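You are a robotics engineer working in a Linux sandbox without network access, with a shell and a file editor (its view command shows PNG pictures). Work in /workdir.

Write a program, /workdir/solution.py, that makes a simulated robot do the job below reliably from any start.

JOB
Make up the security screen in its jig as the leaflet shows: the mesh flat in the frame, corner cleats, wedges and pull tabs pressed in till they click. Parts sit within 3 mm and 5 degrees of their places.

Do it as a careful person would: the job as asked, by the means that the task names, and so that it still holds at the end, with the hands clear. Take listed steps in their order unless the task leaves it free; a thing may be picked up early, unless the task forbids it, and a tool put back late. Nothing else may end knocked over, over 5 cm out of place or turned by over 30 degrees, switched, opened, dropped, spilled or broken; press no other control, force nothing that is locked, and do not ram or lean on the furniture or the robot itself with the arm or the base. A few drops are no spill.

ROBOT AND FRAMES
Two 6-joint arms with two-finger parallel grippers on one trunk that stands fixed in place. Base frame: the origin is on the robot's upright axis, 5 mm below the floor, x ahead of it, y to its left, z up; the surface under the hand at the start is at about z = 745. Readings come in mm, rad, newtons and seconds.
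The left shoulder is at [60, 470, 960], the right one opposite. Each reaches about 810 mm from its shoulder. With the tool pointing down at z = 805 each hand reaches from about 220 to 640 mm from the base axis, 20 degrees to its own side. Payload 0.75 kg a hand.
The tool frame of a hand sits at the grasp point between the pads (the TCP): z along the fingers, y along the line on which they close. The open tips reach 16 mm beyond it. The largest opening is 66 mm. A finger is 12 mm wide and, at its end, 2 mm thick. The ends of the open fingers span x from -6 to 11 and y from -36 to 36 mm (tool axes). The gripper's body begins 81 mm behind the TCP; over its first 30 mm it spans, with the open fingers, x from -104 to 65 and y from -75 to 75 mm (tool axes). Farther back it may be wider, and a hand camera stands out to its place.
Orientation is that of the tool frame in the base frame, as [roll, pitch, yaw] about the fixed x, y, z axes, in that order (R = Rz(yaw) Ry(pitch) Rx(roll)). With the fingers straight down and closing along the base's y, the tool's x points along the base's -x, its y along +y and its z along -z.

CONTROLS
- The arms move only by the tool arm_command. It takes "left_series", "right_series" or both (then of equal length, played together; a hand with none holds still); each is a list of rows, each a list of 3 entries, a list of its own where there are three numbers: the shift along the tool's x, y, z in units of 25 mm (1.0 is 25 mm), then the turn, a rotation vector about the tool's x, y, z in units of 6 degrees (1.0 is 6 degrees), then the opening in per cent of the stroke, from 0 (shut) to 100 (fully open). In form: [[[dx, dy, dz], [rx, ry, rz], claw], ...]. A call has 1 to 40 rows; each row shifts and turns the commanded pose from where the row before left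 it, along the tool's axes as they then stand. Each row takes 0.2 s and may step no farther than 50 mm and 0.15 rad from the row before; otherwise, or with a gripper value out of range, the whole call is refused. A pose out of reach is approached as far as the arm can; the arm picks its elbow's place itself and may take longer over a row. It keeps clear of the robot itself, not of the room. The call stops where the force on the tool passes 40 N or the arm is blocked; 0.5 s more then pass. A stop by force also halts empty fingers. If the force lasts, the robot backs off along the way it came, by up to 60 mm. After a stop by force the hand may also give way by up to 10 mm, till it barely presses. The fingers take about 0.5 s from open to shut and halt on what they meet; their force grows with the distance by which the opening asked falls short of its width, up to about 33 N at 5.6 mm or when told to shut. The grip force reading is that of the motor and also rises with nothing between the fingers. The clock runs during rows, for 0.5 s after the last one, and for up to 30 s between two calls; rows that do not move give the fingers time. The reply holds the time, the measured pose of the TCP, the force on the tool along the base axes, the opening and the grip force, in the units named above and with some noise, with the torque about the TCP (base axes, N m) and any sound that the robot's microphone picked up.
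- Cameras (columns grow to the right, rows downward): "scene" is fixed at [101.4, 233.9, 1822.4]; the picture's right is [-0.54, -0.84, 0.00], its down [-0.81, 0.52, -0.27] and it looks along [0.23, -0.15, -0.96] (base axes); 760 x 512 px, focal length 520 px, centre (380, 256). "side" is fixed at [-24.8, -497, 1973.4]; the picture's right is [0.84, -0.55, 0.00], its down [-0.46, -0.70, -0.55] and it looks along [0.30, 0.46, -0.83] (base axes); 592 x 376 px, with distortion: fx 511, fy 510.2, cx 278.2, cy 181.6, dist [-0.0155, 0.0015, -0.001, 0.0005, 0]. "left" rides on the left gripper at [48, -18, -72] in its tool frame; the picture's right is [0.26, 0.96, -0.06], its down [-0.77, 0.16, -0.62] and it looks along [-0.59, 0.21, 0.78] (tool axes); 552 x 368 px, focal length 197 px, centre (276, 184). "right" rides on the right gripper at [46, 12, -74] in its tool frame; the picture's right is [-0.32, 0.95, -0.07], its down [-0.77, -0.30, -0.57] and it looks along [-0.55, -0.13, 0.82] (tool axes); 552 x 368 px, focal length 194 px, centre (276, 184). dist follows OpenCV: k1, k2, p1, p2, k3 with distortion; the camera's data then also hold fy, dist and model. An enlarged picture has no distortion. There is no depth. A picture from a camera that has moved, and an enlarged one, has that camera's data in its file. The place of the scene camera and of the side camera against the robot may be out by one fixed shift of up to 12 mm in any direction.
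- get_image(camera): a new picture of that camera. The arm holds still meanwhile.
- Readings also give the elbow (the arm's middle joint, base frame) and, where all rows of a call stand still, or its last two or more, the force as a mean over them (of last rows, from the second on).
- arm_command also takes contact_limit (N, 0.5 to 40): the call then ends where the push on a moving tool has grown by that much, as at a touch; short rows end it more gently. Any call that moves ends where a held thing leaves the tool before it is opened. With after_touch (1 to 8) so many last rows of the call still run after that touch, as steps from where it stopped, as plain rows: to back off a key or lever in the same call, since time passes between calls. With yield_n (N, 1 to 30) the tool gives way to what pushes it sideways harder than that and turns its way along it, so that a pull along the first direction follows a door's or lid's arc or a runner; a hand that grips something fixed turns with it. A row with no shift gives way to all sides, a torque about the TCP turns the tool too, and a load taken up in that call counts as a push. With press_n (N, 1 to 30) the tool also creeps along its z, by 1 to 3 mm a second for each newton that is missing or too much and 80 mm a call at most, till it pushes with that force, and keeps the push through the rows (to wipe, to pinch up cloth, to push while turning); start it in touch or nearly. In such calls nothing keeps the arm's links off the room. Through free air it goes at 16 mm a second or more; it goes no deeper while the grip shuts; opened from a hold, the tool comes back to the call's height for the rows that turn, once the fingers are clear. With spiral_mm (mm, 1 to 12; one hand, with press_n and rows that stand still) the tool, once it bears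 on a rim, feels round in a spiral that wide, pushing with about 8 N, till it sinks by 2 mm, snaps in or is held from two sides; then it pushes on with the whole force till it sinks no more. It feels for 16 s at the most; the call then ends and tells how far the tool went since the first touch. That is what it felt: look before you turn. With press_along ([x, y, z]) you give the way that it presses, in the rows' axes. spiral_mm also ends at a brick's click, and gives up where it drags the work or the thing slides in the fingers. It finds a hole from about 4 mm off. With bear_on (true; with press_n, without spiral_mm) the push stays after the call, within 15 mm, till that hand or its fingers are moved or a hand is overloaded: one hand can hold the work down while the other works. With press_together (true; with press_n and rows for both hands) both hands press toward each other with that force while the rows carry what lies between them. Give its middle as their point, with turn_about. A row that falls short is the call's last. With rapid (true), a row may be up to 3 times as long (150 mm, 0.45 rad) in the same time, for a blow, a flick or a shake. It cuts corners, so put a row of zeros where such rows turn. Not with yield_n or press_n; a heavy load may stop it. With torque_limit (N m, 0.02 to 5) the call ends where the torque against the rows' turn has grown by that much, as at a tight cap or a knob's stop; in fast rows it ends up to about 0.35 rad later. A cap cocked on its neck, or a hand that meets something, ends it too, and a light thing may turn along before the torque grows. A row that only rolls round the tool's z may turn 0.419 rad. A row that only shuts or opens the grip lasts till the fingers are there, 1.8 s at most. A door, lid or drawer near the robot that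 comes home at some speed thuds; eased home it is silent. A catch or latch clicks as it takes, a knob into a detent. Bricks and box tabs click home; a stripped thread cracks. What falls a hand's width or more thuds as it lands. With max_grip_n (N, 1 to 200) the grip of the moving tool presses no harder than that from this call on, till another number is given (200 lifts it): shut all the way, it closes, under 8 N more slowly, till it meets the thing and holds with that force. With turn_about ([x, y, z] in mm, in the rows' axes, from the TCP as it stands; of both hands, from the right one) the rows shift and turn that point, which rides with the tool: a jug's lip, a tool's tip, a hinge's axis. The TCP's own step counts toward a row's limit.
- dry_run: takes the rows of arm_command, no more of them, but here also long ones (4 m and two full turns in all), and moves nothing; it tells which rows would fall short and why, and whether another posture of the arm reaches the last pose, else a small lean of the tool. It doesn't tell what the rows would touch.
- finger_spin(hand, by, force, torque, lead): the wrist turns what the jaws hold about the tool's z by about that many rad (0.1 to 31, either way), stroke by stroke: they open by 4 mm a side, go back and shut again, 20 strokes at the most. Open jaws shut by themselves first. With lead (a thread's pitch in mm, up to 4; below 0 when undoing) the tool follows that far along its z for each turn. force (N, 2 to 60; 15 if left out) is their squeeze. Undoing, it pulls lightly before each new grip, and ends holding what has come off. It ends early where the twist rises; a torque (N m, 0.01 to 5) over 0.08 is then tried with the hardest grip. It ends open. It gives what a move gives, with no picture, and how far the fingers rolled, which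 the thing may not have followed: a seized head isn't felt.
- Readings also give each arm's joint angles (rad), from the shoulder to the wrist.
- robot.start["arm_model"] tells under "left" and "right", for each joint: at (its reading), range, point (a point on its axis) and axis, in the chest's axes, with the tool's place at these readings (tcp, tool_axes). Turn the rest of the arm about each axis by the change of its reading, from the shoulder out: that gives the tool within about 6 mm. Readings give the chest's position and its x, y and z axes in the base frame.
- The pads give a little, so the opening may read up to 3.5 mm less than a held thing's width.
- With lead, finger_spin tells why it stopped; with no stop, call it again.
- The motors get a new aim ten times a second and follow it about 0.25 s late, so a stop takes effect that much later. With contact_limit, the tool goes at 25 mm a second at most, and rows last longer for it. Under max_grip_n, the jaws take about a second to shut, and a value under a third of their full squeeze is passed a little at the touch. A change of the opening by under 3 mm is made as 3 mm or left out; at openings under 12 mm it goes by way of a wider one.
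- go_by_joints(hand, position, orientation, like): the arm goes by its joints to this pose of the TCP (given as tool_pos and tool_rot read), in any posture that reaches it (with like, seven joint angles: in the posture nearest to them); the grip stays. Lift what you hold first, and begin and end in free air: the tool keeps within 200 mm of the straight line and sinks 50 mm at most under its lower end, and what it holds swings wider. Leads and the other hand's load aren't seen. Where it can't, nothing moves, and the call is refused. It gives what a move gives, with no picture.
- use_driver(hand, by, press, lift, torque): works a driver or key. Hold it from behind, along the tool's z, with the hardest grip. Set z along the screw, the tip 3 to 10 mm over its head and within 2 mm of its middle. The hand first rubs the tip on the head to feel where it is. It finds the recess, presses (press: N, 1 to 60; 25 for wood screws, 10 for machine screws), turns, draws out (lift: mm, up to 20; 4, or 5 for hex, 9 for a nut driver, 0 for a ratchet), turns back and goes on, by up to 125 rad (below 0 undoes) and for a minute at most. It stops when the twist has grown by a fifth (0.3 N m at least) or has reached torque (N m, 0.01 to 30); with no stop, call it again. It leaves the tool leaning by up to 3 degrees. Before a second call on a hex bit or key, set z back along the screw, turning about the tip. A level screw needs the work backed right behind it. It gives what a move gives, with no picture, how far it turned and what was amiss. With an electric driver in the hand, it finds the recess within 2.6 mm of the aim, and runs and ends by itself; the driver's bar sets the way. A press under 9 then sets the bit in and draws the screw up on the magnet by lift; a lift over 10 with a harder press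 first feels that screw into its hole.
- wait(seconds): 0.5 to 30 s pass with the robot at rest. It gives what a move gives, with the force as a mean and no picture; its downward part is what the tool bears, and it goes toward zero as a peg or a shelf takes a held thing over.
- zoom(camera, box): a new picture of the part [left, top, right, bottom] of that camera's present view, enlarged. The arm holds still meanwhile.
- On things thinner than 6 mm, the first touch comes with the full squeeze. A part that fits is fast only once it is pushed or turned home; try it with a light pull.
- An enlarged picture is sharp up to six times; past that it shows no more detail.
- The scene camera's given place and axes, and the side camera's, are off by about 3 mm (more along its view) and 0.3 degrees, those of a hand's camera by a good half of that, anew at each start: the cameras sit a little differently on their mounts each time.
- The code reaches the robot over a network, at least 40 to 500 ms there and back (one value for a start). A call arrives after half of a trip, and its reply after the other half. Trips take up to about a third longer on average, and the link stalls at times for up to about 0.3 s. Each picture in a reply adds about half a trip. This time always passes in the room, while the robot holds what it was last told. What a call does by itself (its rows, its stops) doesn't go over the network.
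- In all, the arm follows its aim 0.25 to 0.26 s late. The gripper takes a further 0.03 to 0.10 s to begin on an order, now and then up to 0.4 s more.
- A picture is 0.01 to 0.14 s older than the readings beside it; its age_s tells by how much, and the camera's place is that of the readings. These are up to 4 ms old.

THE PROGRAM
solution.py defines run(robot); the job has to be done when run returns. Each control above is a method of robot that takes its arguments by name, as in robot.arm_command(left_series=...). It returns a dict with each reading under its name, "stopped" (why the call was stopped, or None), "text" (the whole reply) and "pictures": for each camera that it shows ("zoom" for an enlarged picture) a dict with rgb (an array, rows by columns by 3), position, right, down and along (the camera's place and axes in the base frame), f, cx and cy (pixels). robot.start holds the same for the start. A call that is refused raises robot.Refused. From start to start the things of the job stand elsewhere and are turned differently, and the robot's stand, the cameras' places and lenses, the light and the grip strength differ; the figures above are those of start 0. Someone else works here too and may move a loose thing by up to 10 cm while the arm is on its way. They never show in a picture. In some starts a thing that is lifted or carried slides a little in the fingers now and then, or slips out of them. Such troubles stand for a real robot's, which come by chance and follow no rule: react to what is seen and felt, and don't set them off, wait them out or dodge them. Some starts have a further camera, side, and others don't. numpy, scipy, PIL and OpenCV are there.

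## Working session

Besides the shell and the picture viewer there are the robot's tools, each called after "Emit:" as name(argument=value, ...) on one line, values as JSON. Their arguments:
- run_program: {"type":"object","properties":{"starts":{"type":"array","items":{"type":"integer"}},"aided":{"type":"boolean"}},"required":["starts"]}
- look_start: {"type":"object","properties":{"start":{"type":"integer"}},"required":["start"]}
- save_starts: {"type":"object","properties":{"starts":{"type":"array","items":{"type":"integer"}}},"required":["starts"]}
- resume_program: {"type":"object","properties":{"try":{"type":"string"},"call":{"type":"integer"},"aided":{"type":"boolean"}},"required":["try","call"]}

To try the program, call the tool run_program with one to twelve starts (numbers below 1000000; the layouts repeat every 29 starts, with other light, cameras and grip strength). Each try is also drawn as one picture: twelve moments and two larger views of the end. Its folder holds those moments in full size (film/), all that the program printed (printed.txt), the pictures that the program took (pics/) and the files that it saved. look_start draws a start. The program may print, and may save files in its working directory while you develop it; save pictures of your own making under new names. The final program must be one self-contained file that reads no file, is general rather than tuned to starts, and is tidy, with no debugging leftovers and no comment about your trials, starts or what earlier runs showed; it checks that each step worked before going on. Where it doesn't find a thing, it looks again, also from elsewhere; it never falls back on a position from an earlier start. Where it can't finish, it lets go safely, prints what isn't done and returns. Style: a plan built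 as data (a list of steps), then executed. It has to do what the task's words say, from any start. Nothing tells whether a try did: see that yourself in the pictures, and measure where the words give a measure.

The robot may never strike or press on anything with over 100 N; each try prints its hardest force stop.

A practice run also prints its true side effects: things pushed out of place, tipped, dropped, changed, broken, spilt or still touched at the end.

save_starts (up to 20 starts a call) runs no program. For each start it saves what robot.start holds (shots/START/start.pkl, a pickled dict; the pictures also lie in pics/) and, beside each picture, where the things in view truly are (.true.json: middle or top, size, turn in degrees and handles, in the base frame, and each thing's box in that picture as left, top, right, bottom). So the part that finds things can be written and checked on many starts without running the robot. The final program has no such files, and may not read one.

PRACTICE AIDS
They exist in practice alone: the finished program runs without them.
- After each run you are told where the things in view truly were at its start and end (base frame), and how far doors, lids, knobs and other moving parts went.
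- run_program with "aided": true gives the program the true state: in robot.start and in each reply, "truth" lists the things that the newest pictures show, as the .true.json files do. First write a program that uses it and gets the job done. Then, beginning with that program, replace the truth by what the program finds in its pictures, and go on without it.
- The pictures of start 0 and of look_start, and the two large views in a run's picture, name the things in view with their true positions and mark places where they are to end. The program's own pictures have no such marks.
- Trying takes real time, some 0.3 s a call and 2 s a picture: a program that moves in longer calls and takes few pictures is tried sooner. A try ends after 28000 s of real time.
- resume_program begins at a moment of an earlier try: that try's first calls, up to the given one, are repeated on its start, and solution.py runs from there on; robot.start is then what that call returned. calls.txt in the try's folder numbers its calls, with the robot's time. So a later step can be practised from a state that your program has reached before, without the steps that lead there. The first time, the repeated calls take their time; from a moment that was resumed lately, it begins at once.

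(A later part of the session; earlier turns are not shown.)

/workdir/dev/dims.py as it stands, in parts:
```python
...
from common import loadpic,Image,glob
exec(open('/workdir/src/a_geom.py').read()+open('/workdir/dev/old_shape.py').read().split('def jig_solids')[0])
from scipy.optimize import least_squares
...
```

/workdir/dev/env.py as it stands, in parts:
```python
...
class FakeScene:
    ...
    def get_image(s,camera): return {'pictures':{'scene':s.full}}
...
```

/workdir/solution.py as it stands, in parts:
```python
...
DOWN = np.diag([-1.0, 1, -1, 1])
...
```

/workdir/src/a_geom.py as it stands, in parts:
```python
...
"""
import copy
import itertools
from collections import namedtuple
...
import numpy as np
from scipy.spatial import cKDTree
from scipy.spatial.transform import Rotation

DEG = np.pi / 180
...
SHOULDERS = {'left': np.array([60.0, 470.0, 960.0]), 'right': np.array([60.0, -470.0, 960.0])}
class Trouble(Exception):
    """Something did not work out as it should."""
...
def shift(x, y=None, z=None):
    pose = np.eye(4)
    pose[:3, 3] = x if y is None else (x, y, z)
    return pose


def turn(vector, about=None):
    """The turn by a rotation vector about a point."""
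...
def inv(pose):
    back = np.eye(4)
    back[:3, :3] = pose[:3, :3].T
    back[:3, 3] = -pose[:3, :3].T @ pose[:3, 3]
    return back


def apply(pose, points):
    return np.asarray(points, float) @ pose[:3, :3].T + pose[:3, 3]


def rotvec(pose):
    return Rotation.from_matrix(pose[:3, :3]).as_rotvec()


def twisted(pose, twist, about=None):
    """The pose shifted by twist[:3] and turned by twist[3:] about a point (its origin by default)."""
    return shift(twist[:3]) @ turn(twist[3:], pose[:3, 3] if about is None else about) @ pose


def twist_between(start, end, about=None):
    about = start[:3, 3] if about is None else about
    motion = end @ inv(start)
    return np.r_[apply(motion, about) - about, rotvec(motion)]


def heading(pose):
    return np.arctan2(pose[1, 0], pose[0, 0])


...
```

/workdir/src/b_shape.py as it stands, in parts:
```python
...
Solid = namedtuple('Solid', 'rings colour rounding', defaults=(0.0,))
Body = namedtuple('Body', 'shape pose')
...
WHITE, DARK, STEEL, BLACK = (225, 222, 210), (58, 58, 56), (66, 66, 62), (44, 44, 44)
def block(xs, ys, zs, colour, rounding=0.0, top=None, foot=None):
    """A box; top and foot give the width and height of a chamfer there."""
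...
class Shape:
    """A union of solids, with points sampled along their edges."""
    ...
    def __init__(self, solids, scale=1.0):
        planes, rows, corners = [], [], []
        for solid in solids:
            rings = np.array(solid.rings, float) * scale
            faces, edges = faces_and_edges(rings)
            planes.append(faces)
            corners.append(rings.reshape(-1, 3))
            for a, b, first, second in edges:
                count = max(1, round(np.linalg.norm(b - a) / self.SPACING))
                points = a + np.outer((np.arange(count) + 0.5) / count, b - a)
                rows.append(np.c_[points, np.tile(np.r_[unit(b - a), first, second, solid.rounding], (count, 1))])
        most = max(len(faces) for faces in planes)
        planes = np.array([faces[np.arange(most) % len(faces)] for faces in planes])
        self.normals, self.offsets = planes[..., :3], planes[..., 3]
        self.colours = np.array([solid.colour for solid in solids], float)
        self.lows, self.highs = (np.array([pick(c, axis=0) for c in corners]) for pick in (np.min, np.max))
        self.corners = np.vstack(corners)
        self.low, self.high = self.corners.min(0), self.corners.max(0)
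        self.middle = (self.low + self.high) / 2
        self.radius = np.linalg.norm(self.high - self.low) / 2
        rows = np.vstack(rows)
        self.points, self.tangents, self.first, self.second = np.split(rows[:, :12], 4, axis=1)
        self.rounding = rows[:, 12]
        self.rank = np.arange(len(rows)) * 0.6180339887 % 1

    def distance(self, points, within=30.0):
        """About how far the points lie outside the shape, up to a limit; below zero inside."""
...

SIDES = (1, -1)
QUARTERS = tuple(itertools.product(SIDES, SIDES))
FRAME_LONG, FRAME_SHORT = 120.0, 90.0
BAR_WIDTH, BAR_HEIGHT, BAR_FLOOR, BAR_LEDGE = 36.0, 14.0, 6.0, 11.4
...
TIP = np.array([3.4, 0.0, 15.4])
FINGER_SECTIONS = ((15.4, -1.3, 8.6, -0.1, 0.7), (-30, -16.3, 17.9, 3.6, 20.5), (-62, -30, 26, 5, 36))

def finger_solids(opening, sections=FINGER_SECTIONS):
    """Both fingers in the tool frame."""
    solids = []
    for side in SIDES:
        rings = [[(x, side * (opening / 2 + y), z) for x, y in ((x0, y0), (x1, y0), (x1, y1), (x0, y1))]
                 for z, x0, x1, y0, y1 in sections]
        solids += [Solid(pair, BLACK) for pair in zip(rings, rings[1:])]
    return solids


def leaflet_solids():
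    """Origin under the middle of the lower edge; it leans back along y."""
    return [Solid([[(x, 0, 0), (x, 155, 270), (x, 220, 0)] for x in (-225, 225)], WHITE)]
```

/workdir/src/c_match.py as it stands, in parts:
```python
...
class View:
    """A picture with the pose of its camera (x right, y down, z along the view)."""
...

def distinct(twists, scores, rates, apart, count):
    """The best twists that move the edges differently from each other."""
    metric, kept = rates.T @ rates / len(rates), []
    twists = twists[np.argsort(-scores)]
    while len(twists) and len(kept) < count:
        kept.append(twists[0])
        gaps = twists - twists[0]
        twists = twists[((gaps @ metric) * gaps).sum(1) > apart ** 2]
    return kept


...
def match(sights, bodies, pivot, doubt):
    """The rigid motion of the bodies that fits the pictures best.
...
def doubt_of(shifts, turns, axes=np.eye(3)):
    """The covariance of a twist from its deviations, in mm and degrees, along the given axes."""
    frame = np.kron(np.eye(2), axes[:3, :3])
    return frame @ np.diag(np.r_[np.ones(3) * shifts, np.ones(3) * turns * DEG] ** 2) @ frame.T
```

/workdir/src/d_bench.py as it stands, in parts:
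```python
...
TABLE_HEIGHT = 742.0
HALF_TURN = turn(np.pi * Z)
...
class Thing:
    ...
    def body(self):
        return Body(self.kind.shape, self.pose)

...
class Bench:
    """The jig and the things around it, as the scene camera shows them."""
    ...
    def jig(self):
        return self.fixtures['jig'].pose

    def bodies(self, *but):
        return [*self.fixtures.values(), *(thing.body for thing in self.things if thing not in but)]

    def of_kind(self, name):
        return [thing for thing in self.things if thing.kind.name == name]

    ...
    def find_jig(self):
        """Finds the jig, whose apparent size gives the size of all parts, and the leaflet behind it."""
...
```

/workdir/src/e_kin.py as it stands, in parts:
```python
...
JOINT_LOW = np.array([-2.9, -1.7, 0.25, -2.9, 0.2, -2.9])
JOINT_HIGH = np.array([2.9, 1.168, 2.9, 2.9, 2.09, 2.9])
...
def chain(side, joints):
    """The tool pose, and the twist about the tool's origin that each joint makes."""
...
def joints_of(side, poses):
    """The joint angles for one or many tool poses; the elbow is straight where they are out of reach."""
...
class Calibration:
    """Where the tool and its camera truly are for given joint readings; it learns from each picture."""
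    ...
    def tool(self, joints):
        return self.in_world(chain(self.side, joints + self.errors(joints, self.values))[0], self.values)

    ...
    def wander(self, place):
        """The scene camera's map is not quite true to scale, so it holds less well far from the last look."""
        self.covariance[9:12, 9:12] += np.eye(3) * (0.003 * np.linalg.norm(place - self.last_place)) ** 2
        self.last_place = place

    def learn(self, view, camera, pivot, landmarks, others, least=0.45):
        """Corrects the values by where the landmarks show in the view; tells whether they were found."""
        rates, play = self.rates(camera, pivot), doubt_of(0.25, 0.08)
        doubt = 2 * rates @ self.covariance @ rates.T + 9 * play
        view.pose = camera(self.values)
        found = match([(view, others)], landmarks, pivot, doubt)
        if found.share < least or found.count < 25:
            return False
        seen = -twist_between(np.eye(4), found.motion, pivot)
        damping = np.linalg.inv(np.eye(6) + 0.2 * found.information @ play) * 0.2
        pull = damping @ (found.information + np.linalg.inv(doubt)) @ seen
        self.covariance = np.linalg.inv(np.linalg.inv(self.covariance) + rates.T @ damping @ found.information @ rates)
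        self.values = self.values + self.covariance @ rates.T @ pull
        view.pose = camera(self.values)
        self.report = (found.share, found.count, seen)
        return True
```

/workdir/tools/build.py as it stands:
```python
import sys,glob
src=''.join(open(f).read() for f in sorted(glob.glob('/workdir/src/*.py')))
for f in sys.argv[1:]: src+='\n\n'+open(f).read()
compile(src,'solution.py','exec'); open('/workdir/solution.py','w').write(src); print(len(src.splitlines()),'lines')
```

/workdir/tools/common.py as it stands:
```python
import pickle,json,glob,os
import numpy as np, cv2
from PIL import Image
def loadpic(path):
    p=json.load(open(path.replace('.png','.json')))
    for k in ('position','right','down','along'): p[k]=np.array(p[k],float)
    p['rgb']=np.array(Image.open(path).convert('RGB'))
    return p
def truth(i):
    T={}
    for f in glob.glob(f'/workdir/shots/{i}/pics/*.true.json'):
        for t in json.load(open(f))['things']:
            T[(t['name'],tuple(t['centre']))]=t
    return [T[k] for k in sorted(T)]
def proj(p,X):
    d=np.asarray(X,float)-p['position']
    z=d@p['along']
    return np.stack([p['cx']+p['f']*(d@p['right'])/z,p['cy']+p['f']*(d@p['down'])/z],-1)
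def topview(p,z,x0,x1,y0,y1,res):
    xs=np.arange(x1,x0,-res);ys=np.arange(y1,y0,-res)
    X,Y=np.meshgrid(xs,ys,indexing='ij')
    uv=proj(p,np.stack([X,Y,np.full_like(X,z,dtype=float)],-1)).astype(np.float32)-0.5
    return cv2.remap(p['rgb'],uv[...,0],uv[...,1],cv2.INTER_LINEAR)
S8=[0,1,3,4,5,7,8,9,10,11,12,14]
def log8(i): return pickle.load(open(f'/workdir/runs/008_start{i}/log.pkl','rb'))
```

View /tmp/a.png

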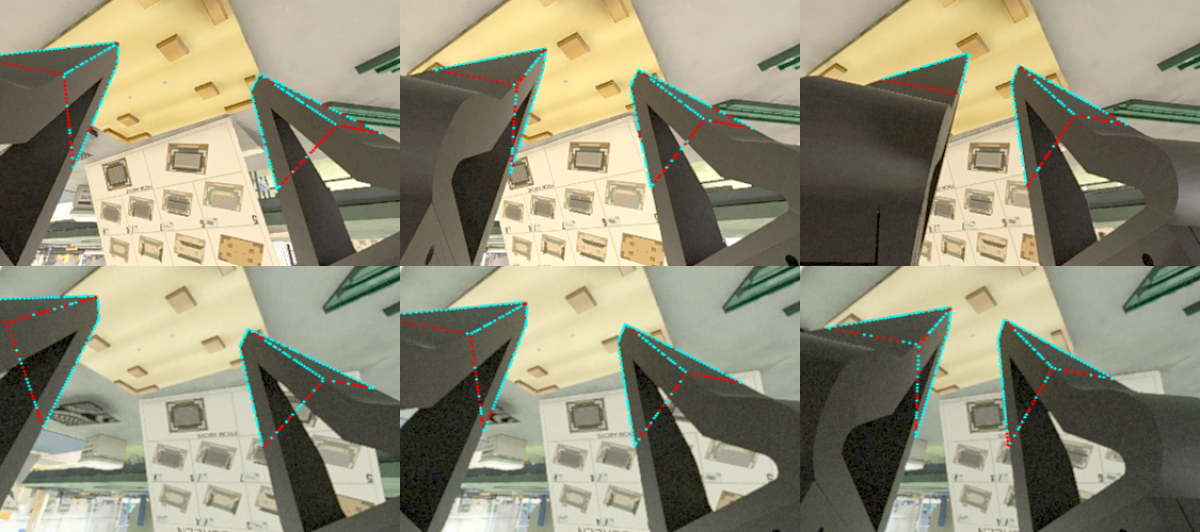

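```bash
cd /workdir && python3 - <<'E'
import re
p='src/e_kin.py'; s=open(p).read()
i=s.index('    def learn(')
s=s[:i]+'''    def learn(self, view, camera, pivot, landmarks, others, play=doubt_of(0.25, 0.08), least=0.45):
        """Corrects the values and the view's pose by where the landmarks show, given the play that they have.

        The match that is returned holds the motion that remains for the landmarks; it is None if they don't show.
        """
        rates = self.rates(camera, pivot)
        doubt = 2 * rates @ self.covariance @ rates.T + play + doubt_of(0.7, 0.25)
        before = view.pose = camera(self.values)
        found = match([(view, others)], landmarks, pivot, doubt)
        if found.share < least or found.count < 15:
            return None
        seen = -twist_between(np.eye(4), found.motion, pivot)
        damping = np.linalg.inv(np.eye(6) + 0.2 * found.information @ play) * 0.2
        pull = damping @ (found.information + np.linalg.inv(doubt)) @ seen
        self.covariance = np.linalg.inv(np.linalg.inv(self.covariance) + rates.T @ damping @ found.information @ rates)
        self.values = self.values + self.covariance @ rates.T @ pull
        view.pose = camera(self.values)
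        return found._replace(motion=view.pose @ inv(before) @ found.motion)


'''
open(p,'w').write(s)
p='src/b_shape.py'; s=open(p).read()
s=s.replace('''        self.rank = np.arange(len(rows)) * 0.6180339887 % 1
''','''        self.rank = np.arange(len(rows)) * 0.6180339887 % 1
        self.probes = np.vstack([self.corners, self.points[self.rank < 0.2]])
''')
s=s.replace('''SIDES = (1, -1)
''','''def gap(body, others, within=30.0):
    """About how far a body is from the nearest of the others, up to a limit."""
    least = within
    for other in others:
        motion = inv(other.pose) @ body.pose
        apart = np.linalg.norm(apply(motion, body.shape.middle) - other.shape.middle)
        if apart < body.shape.radius + other.shape.radius + within:
            least = min(least, other.shape.distance(apply(motion, body.shape.probes), within).min(),
                        body.shape.distance(apply(inv(motion), other.shape.probes), within).min())
    return least


SIDES = (1, -1)
''')
i=s.index('def finger_solids'); j=s.index('def leaflet_solids')
s=s[:i]+'''@functools.lru_cache(maxsize=200)
def finger_shape(opening, sections=FINGER_SECTIONS):
    """Both fingers in the tool frame."""
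    solids = []
    for side in SIDES:
        rings = [[(x, side * (opening / 2 + y), z) for x, y in ((x0, y0), (x1, y0), (x1, y1), (x0, y1))]
                 for z, x0, x1, y0, y1 in sections]
        solids += [Solid(pair, BLACK) for pair in zip(rings, rings[1:])]
    return Shape(solids)


GRIPPER = Shape([block((-104, 65), (-75, 75), (-111, -81), BLACK), block((-60, 60), (-60, 60), (-230, -111), BLACK),
                 block((28, 68), (-42, 42), (-81, -60), BLACK)])


'''+s[j:]
open(p,'w').write(s)
p='src/a_geom.py'; s=open(p).read()
s=s.replace('import itertools','import functools\nimport itertools').replace('from scipy.spatial import cKDTree\n','')
s=s.replace('''def heading(''','''def apart(first, second, points):
    """How far the points of a body move, at most, along each axis between two of its poses."""
    return np.abs(apply(first, points) - apply(second, points)).max(0)


def heading(''')
open(p,'w').write(s)
E
sed -i 's/        apart = np.linalg.norm(apply(motion, body.shape.middle)/        spacing = np.linalg.norm(apply(motion, body.shape.middle)/; s/if apart < body.shape.radius/if spacing < body.shape.radius/' src/b_shape.py
sed -i 's/def distinct(twists, scores, rates, apart, count)/def distinct(twists, scores, rates, spacing, count)/; s/> apart \*\* 2/> spacing ** 2/' src/c_match.py
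cat > src/f_arm.py <<'E'
# ---------------------------------------------------------------- moving an arm

def stride(first, second):
    """The length of a step between two tool poses; a turn counts like the arc of a 330 mm lever."""
    twist = twist_between(first, second)
    return max(np.linalg.norm(twist[:3]), 330 * np.linalg.norm(twist[3:]))


class Arm:
    """One arm with its gripper and camera.  Poses are the tool's true ones, on the scene camera's map.

    Friction makes each joint trail its command by a lag that depends on the way it last moved; the lags are
    learnt as the arm goes and added to the commands.
    """
    STROKE = 65.9
    FAST, BRISK, SLOW = 36.0, 15.0, 5.0
    HOOK = np.array([12, 16, 12, 15, 15, 20]) / 1000
    STIFFNESS = np.array([100, 260, 200, 25, 100, 18]) * 1000.0

    def __init__(self, robot, side):
        self.robot, self.side = robot, side
        self.reply = self.joints = self.width = None
        self.note(robot.start)
        self.aim, self.opening, self.adrift = chain(side, self.joints)[0], self.STROKE, True
        self.calibration = Calibration(side, inv(self.aim) @ View(robot.start['pictures'][side]).told)
        self.lags = np.array([[-5, -30, -13, -2, -3, -5], [5, -5, -2, 2, 3, 5]]) / 1000
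        self.ways = np.zeros(6)
        self.load = self.load_in_tool = None

    def note(self, reply):
        pose = shift(reply[f'{self.side}_tool_pos'])
        pose[:3, :3] = Rotation.from_euler('xyz', reply[f'{self.side}_tool_rot']).as_matrix()
        self.reply, self.joints, self.width = reply, joints_of(self.side, pose), reply[f'{self.side}_grip_width']

    @property
    def pose(self):
        return self.calibration.tool(self.joints)

    @property
    def fingers(self):
        return Body(finger_shape(round(2 * self.width) / 2), self.pose)

    def joints_for(self, pose):
        return np.clip(self.calibration.joints(pose), JOINT_LOW, JOINT_HIGH)

    def send(self, aims, **options):
        """Commands these poses one after the other; gives the reason if the robot stopped."""
        rows, claw = [], float(np.clip(100 * self.opening / self.STROKE, 0, 100))
        for aim in aims:
            count = int(stride(self.aim, aim) / 48) + 1
            for step in [twist_between(self.aim, aim) / count] * count:
                row, self.aim = inv(self.aim) @ twisted(self.aim, step), twisted(self.aim, step)
                rows.append([(row[:3, 3] / 25).tolist(), (rotvec(row) / (6 * DEG)).tolist(), claw])
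        for first in range(0, len(rows), 40):
            self.note(self.robot.arm_command(**{f'{self.side}_series': rows[first:first + 40]}, **options))
            if self.reply['stopped']:
                self.aim, self.adrift = chain(self.side, self.joints + self.lags.mean(0))[0], True
                break
        return self.reply['stopped']

    def anchor(self):
        """Restates the commanded pose, which a stop leaves unknown.  The tool has to be in free air."""
        if self.adrift:
            angles = Rotation.from_matrix(self.aim[:3, :3]).as_euler('xyz')
            with contextlib.suppress(self.robot.Refused):
                self.note(self.robot.go_by_joints(hand=self.side, position=self.aim[:3, 3].tolist(),
                                                  orientation=angles.tolist(), like=np.insert(self.joints, 2, 0).tolist()))
                self.adrift = False

    def follow(self, *legs):
        """Goes straight in joint space along legs of (joints, mm a row)."""
        start, aims = self.joints, []
        for end, pace in legs:
            poses = [chain(self.side, joints)[0] for joints in np.linspace(start, end, 5)]
            count = max(1, round(4 * max(map(stride, poses, poses[1:])) / pace))
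            for joints in np.linspace(start, end, count + 1)[1:]:
                self.ways = np.clip(self.ways + (end - start) / count / 0.0015, -1, 1)
                lag = self.lags.mean(0) + self.ways * (self.lags[1] - self.lags[0]) / 2
                aims.append(chain(self.side, joints + lag)[0])
            start = end
        return self.send(aims)

    def arrive(self, pose, legs=()):
        """Comes down on the pose through free air with every joint on the move, and learns the lags from it."""
        goal = self.joints_for(pose)
        back = self.joints_for(shift(12 * Z) @ pose) - goal
        rising = (back < 0.002).astype(int)
        hook = goal + (1 - 2 * rising) * np.maximum(np.abs(back), self.HOOK)
        stop = self.follow(*legs, (hook, self.BRISK), (hook, self.BRISK), (goal, self.SLOW), (goal, self.SLOW))
        if stop:
            raise Trouble(f'the {self.side} arm was stopped: {stop}')
        change = joints_of(self.side, self.aim) - self.joints - self.lags[rising, range(6)]
        self.lags[rising, range(6)] += np.clip(change, -0.015, 0.015)

    def settle(self, pose, points, tolerance):
        """Repeats the arrival until these points of the tool frame lie within the tolerance."""
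        for attempt in range(6):
            if (apart(self.pose, pose, points) < np.multiply(tolerance, 1 + attempt / 6)).all():
                return
            self.arrive(pose)

    def glide(self, step, pace=SLOW):
        """Shifts the tool in a straight line; it may touch things on the way."""
        count = int(np.linalg.norm(step) / 25) + 1
        return self.follow(*((self.joints_for(shift(step * (k + 1) / count) @ self.pose), pace) for k in range(count)))

    def grip(self, opening, **options):
        self.opening = opening
        self.send([self.aim] * 2, **options)

    def picture(self):
        view = View(self.robot.get_image(camera=self.side)['pictures'][self.side])
        self.joints = joints_of(self.side, view.told @ inv(self.calibration.mount))
        view.pose = self.camera(self.calibration.values)
        self.calibration.wander(self.pose[:3, 3])
        return view

    def camera(self, values):
        return self.calibration.camera(self.joints, values)

    def learn_fingers(self, view):
        """Finds the camera's place on the gripper from how it sees the fingers."""
        tips, roots = (Body(finger_shape(self.width, FINGER_SECTIONS[k:k + 2]), np.eye(4)) for k in (0, 1))
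        self.calibration.learn(view, self.calibration.camera_in_tool, TIP, [tips], [roots], doubt_of(0.5, 0.2))


E
sed -i 's/^import copy/import contextlib\nimport copy/' src/a_geom.py
python3 - <<'E'
import sys; sys.path.insert(0,'/workdir/tools')
from common import truth
for i in range(15):
    T=truth(i); z=min(t['foot_top_z'][0] for t in T if 'bar' in t['name'])
    print(i,[(t['name'][0],t['tilt'],int(t['foot_top_z'][0]-z)) for t in T if 'mesh wedge' in t['name']],[t['tilt'] for t in T if 'tab' in t['name']],sorted(set(t['name'] for t in T if not any(k in t['name'] for k in('wedge','bar','cleat','tab','mesh','leaflet')))))
E
```

```text
0 [('l', 0, 9), ('l', 0, 9), ('s', 0, 9), ('s', 0, 0)] [90, 90] []
1 [('l', 0, 8), ('l', 0, 8), ('s', 0, 0), ('s', 0, 8)] [90, 90] []
2 [('l', 0, 9), ('l', 0, 9), ('s', 0, 9), ('s', 0, 9)] [90, 90] []
3 [('l', 0, 9), ('l', 0, 9), ('s', 0, 0), ('s', 0, 9)] [90, 90] []
4 [('l', 0, 9), ('l', 0, 9), ('s', 0, 9), ('s', 0, 0)] [90, 90] []
5 [('l', 0, 9), ('l', 0, 9), ('s', 0, 0), ('s', 0, 0)] [90, 90] []
6 [('l', 0, 10), ('l', 0, 10), ('s', 0, 10), ('s', 0, 10)] [90, 90] []
7 [('l', 0, 10), ('l', 0, 10), ('s', 0, 0), ('s', 0, 0)] [90, 90] []
8 [('l', 0, 9), ('l', 0, 9), ('s', 0, 0), ('s', 90, 0)] [90, 90] []
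9 [('l', 0, 10), ('l', 0, 0), ('s', 0, 10), ('s', 0, 10)] [90, 90] []
10 [('l', 0, 9), ('l', 0, 9), ('s', 0, 0), ('s', 0, 0)] [90, 90] []
11 [('l', 0, 10), ('l', 0, 10), ('s', 0, 0), ('s', 0, 10)] [90, 90] []
12 [('l', 0, 9), ('l', 49, -5), ('s', 0, 9), ('s', 0, 9)] [90, 90] []
13 [('l', 0, 9), ('l', 0, 9), ('s', 0, 0), ('s', 0, 0)] [90, 90] []
14 [('l', 0, 10), ('l', 0, 0), ('s', 0, 10), ('s', 0, 0)] [90, 90] []
```

```bash
cd /workdir && cat > src/g_plan.py <<'E'
# ---------------------------------------------------------------- choosing grips, ways and resting places

# pose: of the tool in the part's frame; depth: how far the fingertips reach down past the part's top.
Grip = namedtuple('Grip', 'pose width depth cost')
Move = namedtuple('Move', 'cost arm thing grip goal')
LEANS = (0, 10, -10, 20, -20, 28, -28, 35, -35, 41, -41, 46, -46)
PICK_ROOM, RELEASE_ROOM = 11.0, 6.0


def pinches(spots, width, depth, rolls=(0,), yaw=0.0, leans=LEANS):
    """Grips across a part; a spot is the point between the lowest corners of the fingertips, with its cost."""
    grips = []
    for (*spot, cost), lean, roll, flip in itertools.product(spots, leans, rolls, (0, np.pi)):
        rise = width / 2 * np.sin(abs(roll) * DEG) + 5 * np.sin(abs(lean) * DEG)
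        pose = (shift(spot + rise * Z) @ turn(yaw * Z) @ turn(roll * DEG * X) @ turn(lean * DEG * Y)
                @ turn(flip * Z) @ DOWN @ shift(-TIP))
        camera_low = max(0, -pose[2, 0])
        grips.append(Grip(pose, width, depth, cost + (lean / 45) ** 2 + 2 * camera_low ** 2 + abs(roll) / 6))
    return grips


@functools.lru_cache(maxsize=None)
def upright_grips(name, scale):
    """The grips on a part that stands as it does in the screen."""
    def along(offsets, y, z, lever):
        return [(way * x * scale, y * scale, z, (x / lever) ** 2) for x in offsets for way in SIDES[:1 + bool(x)]]

    if 'bar' in name:
        offsets = (0, 20, 38, 60, 76) if 'long' in name else (0, 14, 30, 46)
        return pinches(along(offsets, BAR_WIDTH / 2, 2.0, 50), BAR_WIDTH * scale, 12 * scale, (0, 6, -6, 11, -11))
    if 'wedge' in name:
        offsets = (0, 25, 50, 70, 90) if 'long' in name else (0, 22, 45)
        return pinches(along(offsets, 0, 7 * scale + 0.5, 70), 16 * scale, 8 * scale, (0, 7, -7, 14, -14))
    if name == 'cleat':
        spots = [(x * scale, 7.75 * scale, 7.8 * scale - 0.5, ((x - 22) / 25) ** 2) for x in (25, 33, 41)]
        return [grip for legs, yaw in ((spots, 0), ([(y, x, z, cost) for x, y, z, cost in spots], np.pi / 2))
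                for grip in pinches(legs, 15 * scale, 8.5 * scale, (0, 7, -7, 14, -14), yaw)]
    return [grip for width, yaw, cost in ((7, 0, 0), (26, np.pi / 2, 0.3))
            for grip in pinches([(0, 0, 16 * scale, cost)], width * scale, 13 * scale, yaw=yaw)]


def grips_on(thing, scale):
    if thing.pose[2, 2] > 0.9:
        return upright_grips(thing.kind.name, scale)
    return []


def strain(arm, poses):
    """How awkward these tool poses are for the arm; infinite out of its reach."""
    joints = arm.calibration.joints(poses)
    room = np.minimum(joints - JOINT_LOW, JOINT_HIGH - joints) / (0.4, 0.17, 0.45, 1.4, 0.25, 0.6)
    return np.where((room > 0.1).all(-1), 1.5 * (np.maximum(1 - room, 0) ** 2).sum(-1), np.inf)


def grip_costs(arm, pose, grips):
    return strain(arm, pose @ np.array([grip.pose for grip in grips]).reshape(-1, 4, 4))


def hand_fits(pose, opening, obstacles):
    """Whether the fingers and the gripper keep clear of the table and the obstacles."""
    for shape, least in ((GRIPPER, 6.0), (finger_shape(round(opening)), -0.7)):
        if apply(pose, shape.corners)[:, 2].min() < TABLE_HEIGHT + least or gap(Body(shape, pose), obstacles, 8.0) < least:
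            return False
    return True


def alike(kind, pose):
    """The poses that look the same as this one."""
    return [pose, pose @ HALF_TURN][:1 + kind.symmetric]


def direct_move(bench, arms, thing, seat):
    """The best way for one arm to take the thing to the seat, or None."""
    grips, obstacles, moves = grips_on(thing, bench.scale), bench.bodies(thing), []
    for arm, goal in itertools.product(arms, alike(thing.kind, seat)):
        costs = 0.5 * grip_costs(arm, thing.pose, grips) + grip_costs(arm, goal, grips)
        moves += [Move(cost + grip.cost, arm, thing, grip, goal) for cost, grip in zip(costs, grips) if cost < np.inf]
    for move in sorted(moves, key=lambda move: move.cost):
        if (hand_fits(move.goal @ move.grip.pose, move.grip.width + RELEASE_ROOM + 1, obstacles)
                and hand_fits(thing.pose @ move.grip.pose, move.grip.width + PICK_ROOM + 3, obstacles)):
            return move
    return None


def route(arm, goal, obstacles):
    """The lowest way through the air to above the goal, as legs for the arm."""
    carried = [Body(GRIPPER, np.eye(4)), Body(finger_shape(Arm.STROKE), np.eye(4))]
    carried += [Body(arm.load.kind.shape, arm.load_in_tool)] if arm.load else []

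    def lowest(pose):
        return min(apply(pose @ place, shape.corners)[:, 2].min() for shape, place in carried) - TABLE_HEIGHT

    def room(pose):
        return min(lowest(pose), *(gap(Body(shape, pose @ place), obstacles) for shape, place in carried))

    trials = []
    for drawn_in, height in itertools.product((0, 0.25, 0.5), (55, 85, 130)):
        up, over = (arm.joints_for(shift(max(height - lowest(pose), 0) * Z) @ pose) for pose in (arm.pose, goal))
        middle = (up + over) / 2 + drawn_in * np.array([0, -0.6, 1, 0, -0.4, 0])
        samples = np.vstack([np.linspace(up, middle, 8), np.linspace(middle, over, 8)[1:]])
        trials.append((min(room(arm.calibration.tool(joints)) for joints in samples), up, middle, over))
        if trials[-1][0] > 15:
            break
    _, up, middle, over = max(trials, key=lambda trial: trial[0])
    return [(up, Arm.BRISK), (np.clip(middle, JOINT_LOW, JOINT_HIGH), Arm.FAST), (over, Arm.FAST)]


E
cat > src/h_work.py <<'E'
# ---------------------------------------------------------------- the work

Step = namedtuple('Step', 'title kind place action')
PADS = np.array([(x, y, 15.0) for x in (-25, 30) for y in (-15, 15)])


def frame_side(quarter, inward=0.0, up=0.0, along=0.0):
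    """A pose on one side of the frame, in the jig's frame; side 0 is the near one, and they count leftward round."""
    half, reach = (FRAME_LONG, FRAME_SHORT)[::SIDES[quarter % 2]]
    return turn(quarter * np.pi / 2 * Z) @ shift(along * half, inward - reach, up)


class Fitter:
    """Carries out the steps of the plan with whichever arm suits."""

    def __init__(self, robot):
        self.robot, self.bench = robot, Bench(robot)
        self.arms = [Arm(robot, side) for side in SHOULDERS]
        self.parked, self.calibrated = set(), set()

    def seat_of(self, step):
        return self.bench.jig @ shift((self.bench.scale - 1) * step.place[:3, 3]) @ step.place

    # ---- getting about

    def park(self, arm):
        if arm not in self.parked:
            way = np.sign(SHOULDERS[arm.side][1])
            pose = shift(190, way * 660, 1030) @ turn(way * 0.9 * Z) @ DOWN
            arm.follow(*route(arm, pose, self.bench.bodies(arm.load)))
            arm.anchor()
            self.parked.add(arm)

    def travel(self, arm, pose):
        for other in self.arms:
            if other is not arm:
                self.park(other)
        self.parked.discard(arm)
        arm.anchor()
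        arm.arrive(pose, route(arm, pose, self.bench.bodies(arm.load)))

    # ---- looking

    def survey(self):
        for arm in self.arms:
            self.park(arm)
        self.bench.survey()

    def surroundings(self, arm, *but):
        if arm.load:
            arm.load.pose = arm.pose @ arm.load_in_tool
        return [arm.fingers, *self.bench.bodies(*but)]

    def look(self, arm, *but):
        """A picture from the hand, placed by the jig and the parts that are known to sit in it."""
        view, bench = arm.picture(), self.bench
        if np.linalg.norm((arm.pose - bench.jig)[:2, 3]) < 240:
            seated = [thing for thing in bench.things if thing.seat and thing not in but and thing.kind.name != 'mesh']
            landmarks = [bench.fixtures['jig'], *(thing.body for thing in seated)]
            others = [body for body in self.surroundings(arm, *seated) if body is not landmarks[0]]
            arm.calibration.learn(view, arm.camera, arm.pose[:3, 3], landmarks, others, least=0.4)
        return view

    def calibrate(self, arm):
        """Looks at the jig in several postures of the wrist."""
        if arm in self.calibrated:
            return
        x, y = self.bench.jig[:2, 3] - SHOULDERS[arm.side][:2]
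        near = min(np.hypot(x, y) - 60, 540)
        arm.opening = Arm.STROKE
        postures = ((-60, 0, 110, 20, 0, 0), (0, 50, 85, 25, 15, 60), (-20, -50, 80, 5, -15, -60),
                    (20, 0, 75, 30, -15, 10), (0, 0, 75, 0, 10, 120))
        for out, aside, up, lean, roll, spin in postures:
            self.travel(arm, shift(*SHOULDERS[arm.side][:2], self.bench.jig[2, 3]) @ turn(np.arctan2(y, x) * Z)
                        @ shift(near + out, aside, up) @ turn(DEG * np.array([roll, -lean, 0])) @ turn(spin * DEG * Z) @ DOWN)
            arm.learn_fingers(self.look(arm))
        self.calibrated.add(arm)

    def refind(self, arm, thing):
        """Finds a loose thing with the hand's camera."""
        view = self.look(arm, thing)
        found = arm.calibration.learn(view, arm.camera, thing.middle, [thing.body], self.surroundings(arm, thing),
                                      thing.doubt, 0.35)
        if not found:
            raise Trouble(f'the {thing.kind.name} is not where it was')
        thing.pose = found.motion @ thing.pose

    def watch_load(self, arm, slack=1.0):
        """Finds where the load sits in the fingers."""
        view, thing = self.look(arm), arm.load
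        others = self.surroundings(arm, thing)
        doubt = slack ** 2 * doubt_of((0.5, 0.3, 0.5), (1.5, 0.8, 0.5), arm.pose)
        found = match([(view, others)], [thing.body], apply(arm.pose, TIP - 4 * Z), doubt)
        thing.pose = found.motion @ thing.pose
        arm.load_in_tool = inv(arm.pose) @ thing.pose

    # ---- handling

    def pick(self, arm, thing, grip):
        self.calibrate(arm)
        arm.opening = grip.width + PICK_ROOM
        self.travel(arm, shift((grip.depth + 28) * Z) @ thing.pose @ grip.pose)
        for _ in range(2):
            self.refind(arm, thing)
            arm.settle(shift((grip.depth + 5) * Z) @ thing.pose @ grip.pose, PADS, (1.2, 1.2, 2.0))
        arm.glide((thing.pose @ grip.pose - arm.pose)[2, 3] * Z)
        arm.grip(0)
        if not -4.5 < arm.width - grip.width < 3:
            raise Trouble(f'the fingers missed the {thing.kind.name}')
        arm.load, arm.load_in_tool = thing, inv(arm.pose) @ thing.pose
        arm.load_in_tool[1, 3] -= (arm.load_in_tool @ grip.pose @ shift(TIP))[1, 3]
        arm.glide(35 * Z, 9.0)
        self.watch_load(arm, 3.0)

    def bring(self, arm, goal, height):
        """Holds the load at this height exactly above the goal."""
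        corners = arm.load.kind.shape.corners
        self.travel(arm, shift((height + 18) * Z) @ goal @ inv(arm.load_in_tool))
        above = shift(height * Z) @ goal
        for attempt in range(5):
            self.watch_load(arm, 1.0 if attempt else 2.0)
            if (apart(arm.load.pose, above, corners) < (0.7, 0.7, 1.8)).all():
                break
            arm.settle(above @ inv(arm.load_in_tool), apply(arm.load_in_tool, corners), (0.5, 0.5, 1.5))

    def release(self, arm):
        arm.load.pose, arm.load = arm.pose @ arm.load_in_tool, None
        arm.grip(arm.width + RELEASE_ROOM + 1)
        arm.glide(30 * Z, 8.0)


E
cat > dev/rec.py <<'E'
import pickle,traceback,time
_run=run; _match=match; LOG=[]
def match(sights,bodies,pivot,doubt):
    m=_match(sights,bodies,pivot,doubt); t=twist_between(np.eye(4),m.motion,pivot)
    LOG.append(('match',traceback.extract_stack()[-3].name+'.'+traceback.extract_stack()[-2].name,m.share,m.count,t)); return m
class Rec:
    def __init__(s,r): s.r=r; s.start=r.start; s.Refused=r.Refused; s.n=0; LOG.append(('start',s.strip(r.start)))
    def strip(s,r):
        d=dict(r)
        if d.get('pictures'): d['pictures']={k:{a:(cv2.imencode('.png',np.asarray(b))[1] if a=='rgb' else b) for a,b in p.items()} for k,p in d['pictures'].items()}
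        return d
    def __getattr__(s,name):
        def call(**k):
            s.n+=1; who=[f.name for f in traceback.extract_stack()[-7:-1]]
            try: r=getattr(s.r,name)(**k)
            except s.r.Refused as e: LOG.append(('call',s.n,name,k,str(e),who)); raise
            LOG.append(('call',s.n,name,k,s.strip(r),who)); return r
        return call
def run(robot):
    try: _run(Rec(robot))
    finally: pickle.dump(LOG,open('log.pkl','wb'))
E
cat > dev/x2.py <<'E'
np.set_printoptions(linewidth=200,suppress=True,precision=1)
def tw(a,b,about=None):
    t=twist_between(a,b,about); return np.r_[t[:3],t[3:]/DEG]
_arr=Arm.arrive
def arrive(s,pose,legs=()):
    _arr(s,pose,legs); LOG.append(('note','arrive %s lag %s'%(tw(pose,s.pose),(joints_of(s.side,s.aim)-s.joints)*1000)))
Arm.arrive=arrive
_gl=Arm.glide
def glide(s,step,pace=5.):
    p=shift(step)@s.pose; r=_gl(s,step,pace); LOG.append(('note','glide %s err %s'%(step,tw(p,s.pose)))); return r
Arm.glide=glide
def run(robot):
    f=Fitter(robot); b=f.bench
    for a in f.arms: f.park(a)
    b.find_jig(); f.survey()
    steps=[Step('','long bar',frame_side(k),0) for k in(2,0)]+[Step('','short bar',frame_side(k),0) for k in(1,3)]+[Step('','cleat',frame_side(k,0,6.2,-1),0) for k in (0,3)]
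    for st in steps:
        seat=f.seat_of(st)
        mv=min(filter(None,(direct_move(b,f.arms,t,seat) for t in b.of_kind(st.kind) if not t.seat)),key=lambda m:m.cost)
        LOG.append(('note','STEP %s %s cost %.2f'%(st.kind,mv.arm.side,mv.cost))); arm=mv.arm; th=mv.thing
        f.pick(arm,th,mv.grip)
        goal=mv.goal@shift(0,-1.2*(st.kind=='short bar'),0)
        f.bring(arm,goal,{'long bar':12,'short bar':19,'cleat':13}[st.kind])
        arm.glide((goal-th.pose)[2,3]*Z)
        f.watch_load(arm,2.); LOG.append(('note','in seat %s'%tw(seat,th.pose)))
        f.release(arm); th.doubt=doubt_of(1.5,1.5); f.refind(arm,th); print(st.kind,tw(seat,th.pose)); th.seat=st
        if 'bar' in st.kind: th.pose=mv.goal
E
cat > tools/show.py <<'E'
import pickle,sys,numpy as np,glob
np.set_printoptions(linewidth=200,suppress=True,precision=1)
L=pickle.load(open(glob.glob('/workdir/runs/%s*/log.pkl'%sys.argv[1])[0] if '_' not in sys.argv[1] else '/workdir/runs/%s/log.pkl'%sys.argv[1],'rb')); a,b=(int(x) for x in (sys.argv[2:4] or (0,99999))); n=0; mode=sys.argv[4] if len(sys.argv)>4 else 'nm'
for l in L:
    if l[0]=='call': n=l[1]
    if not a<=n<=b: continue
    if l[0]=='note' and 'n' in mode: print(n,l[1])
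    if l[0]=='match' and 'm' in mode: print(n,'  ',l[1],'%.2f/%d'%l[2:4],np.r_[l[4][:3],np.degrees(l[4][3:])])
    if l[0]=='call':
        r=l[4]
        if isinstance(r,str): print(n,'REFUSED',l[2],r); continue
        extra=[t for t in r['text'].split('\n') if not t.startswith(('left_','right_','chest','time','left joints allow','right joints allow'))] if l[2] in('arm_command','go_by_joints') else []
        if extra or r.get('stopped'): print(n,l[2],r.get('stopped'),extra)
        if 'c' in mode and l[2]=='arm_command':
            h='left' if 'left_series' in l[3] else 'right'; print(n,'.'.join(l[5][-4:-1]),h[0],len(l[3][h+'_series']),r['time'],r[h+'_tool_pos'],'F',r[h+'_force'],'w',r[h+'_grip_width'])
E
python3 tools/build.py dev/x2.py dev/rec.py
```

```text
1311 lines
```

Emit:
run_program(starts=[0], aided=true)

```text
start 0: the program ran to its end; ended at 264 s after 155 calls; force stops 0; side effects: none; picture: runs/011_start0/film.png
truly, at the start (base frame, mm): long frame bar middle [675.0, 393.0, 752.0], turned 54.0 degrees; short frame bar middle [364.0, 419.0, 752.0], turned -74.0 degrees; long frame bar middle [510.0, 473.0, 752.0], turned -66.0 degrees; short frame bar middle [299.0, 354.0, 752.0], turned -75.0 degrees; steel mesh sheet middle [523.0, -199.0, 772.0], turned -80.0 degrees; corner cleat middle [291.0, 573.0, 753.0], turned 123.0 degrees; long mesh wedge middle [398.0, -228.0, 761.0], turned -85.0 degrees; corner cleat middle [224.0, 391.0, 753.0], turned 1.0 degrees; short mesh wedge middle [314.0, -235.0, 761.0], turned 95.0 degrees; pull tab middle [292.0, -8.0, 752.0], turned -11.0 degrees; corner cleat middle [287.0, 169.0, 753.0], turned 87.0 degrees; long mesh wedge middle [356.0, -231.0, 761.0], turned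 -85.0 degrees; corner cleat middle [252.0, 77.0, 753.0], turned 25.0 degrees; short mesh wedge middle [473.0, -66.0, 752.0], turned 3.0 degrees; pull tab middle [294.0, -72.0, 752.0], turned -77.0 degrees; wedge board middle [335.0, -233.0, 753.0], turned -85.0 degrees
truly, at the end (base frame, mm): long frame bar middle [384.0, 96.0, 764.0], turned -85.0 degrees; short frame bar middle [464.0, 1.0, 764.0], turned 5.0 degrees; long frame bar middle [527.0, 110.0, 764.0], turned 95.0 degrees; short frame bar middle [446.0, 205.0, 764.0], turned -175.0 degrees; steel mesh sheet middle [523.0, -199.0, 772.0], turned -80.0 degrees; corner cleat middle [291.0, 573.0, 753.0], turned 123.0 degrees; long mesh wedge middle [398.0, -228.0, 761.0], turned -85.0 degrees; corner cleat middle [224.0, 391.0, 753.0], turned 1.0 degrees; short mesh wedge middle [314.0, -235.0, 761.0], turned 95.0 degrees; pull tab middle [292.0, -8.0, 752.0], turned -11.0 degrees; corner cleat middle [381.0, 193.0, 771.0], turned -175.0 degrees; long mesh wedge middle [356.0, -231.0, 761.0], turned -85.0 degrees; corner cleat middle [512.0, 205.0, 771.0], turned 95.0 degrees; short mesh wedge middle [473.0, -66.0, 752.0], turned 3.0 degrees; pull tab middle [294.0, -72.0, 752.0], turned -77.0 degrees; leaflet middle [704.0, -3.0, 873.0], turned -81.0 degrees
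long bar [ 0.3  0.1  0.5 -0.1  0.2  0.1]
long bar [-0.1 -0.   0.5 -0.4  0.1  0.2]
short bar [-0.6 -0.1  1.1  0.1  0.2 -0.2]
short bar [ 0.4  0.4  0.4 -0.2 -0.8  0.2]
cleat [ 0.1  0.4  1.1  0.4  1.1 -0.3]
cleat [-0.3  0.4  3.2  1.3 -0.5 -0.1]
```

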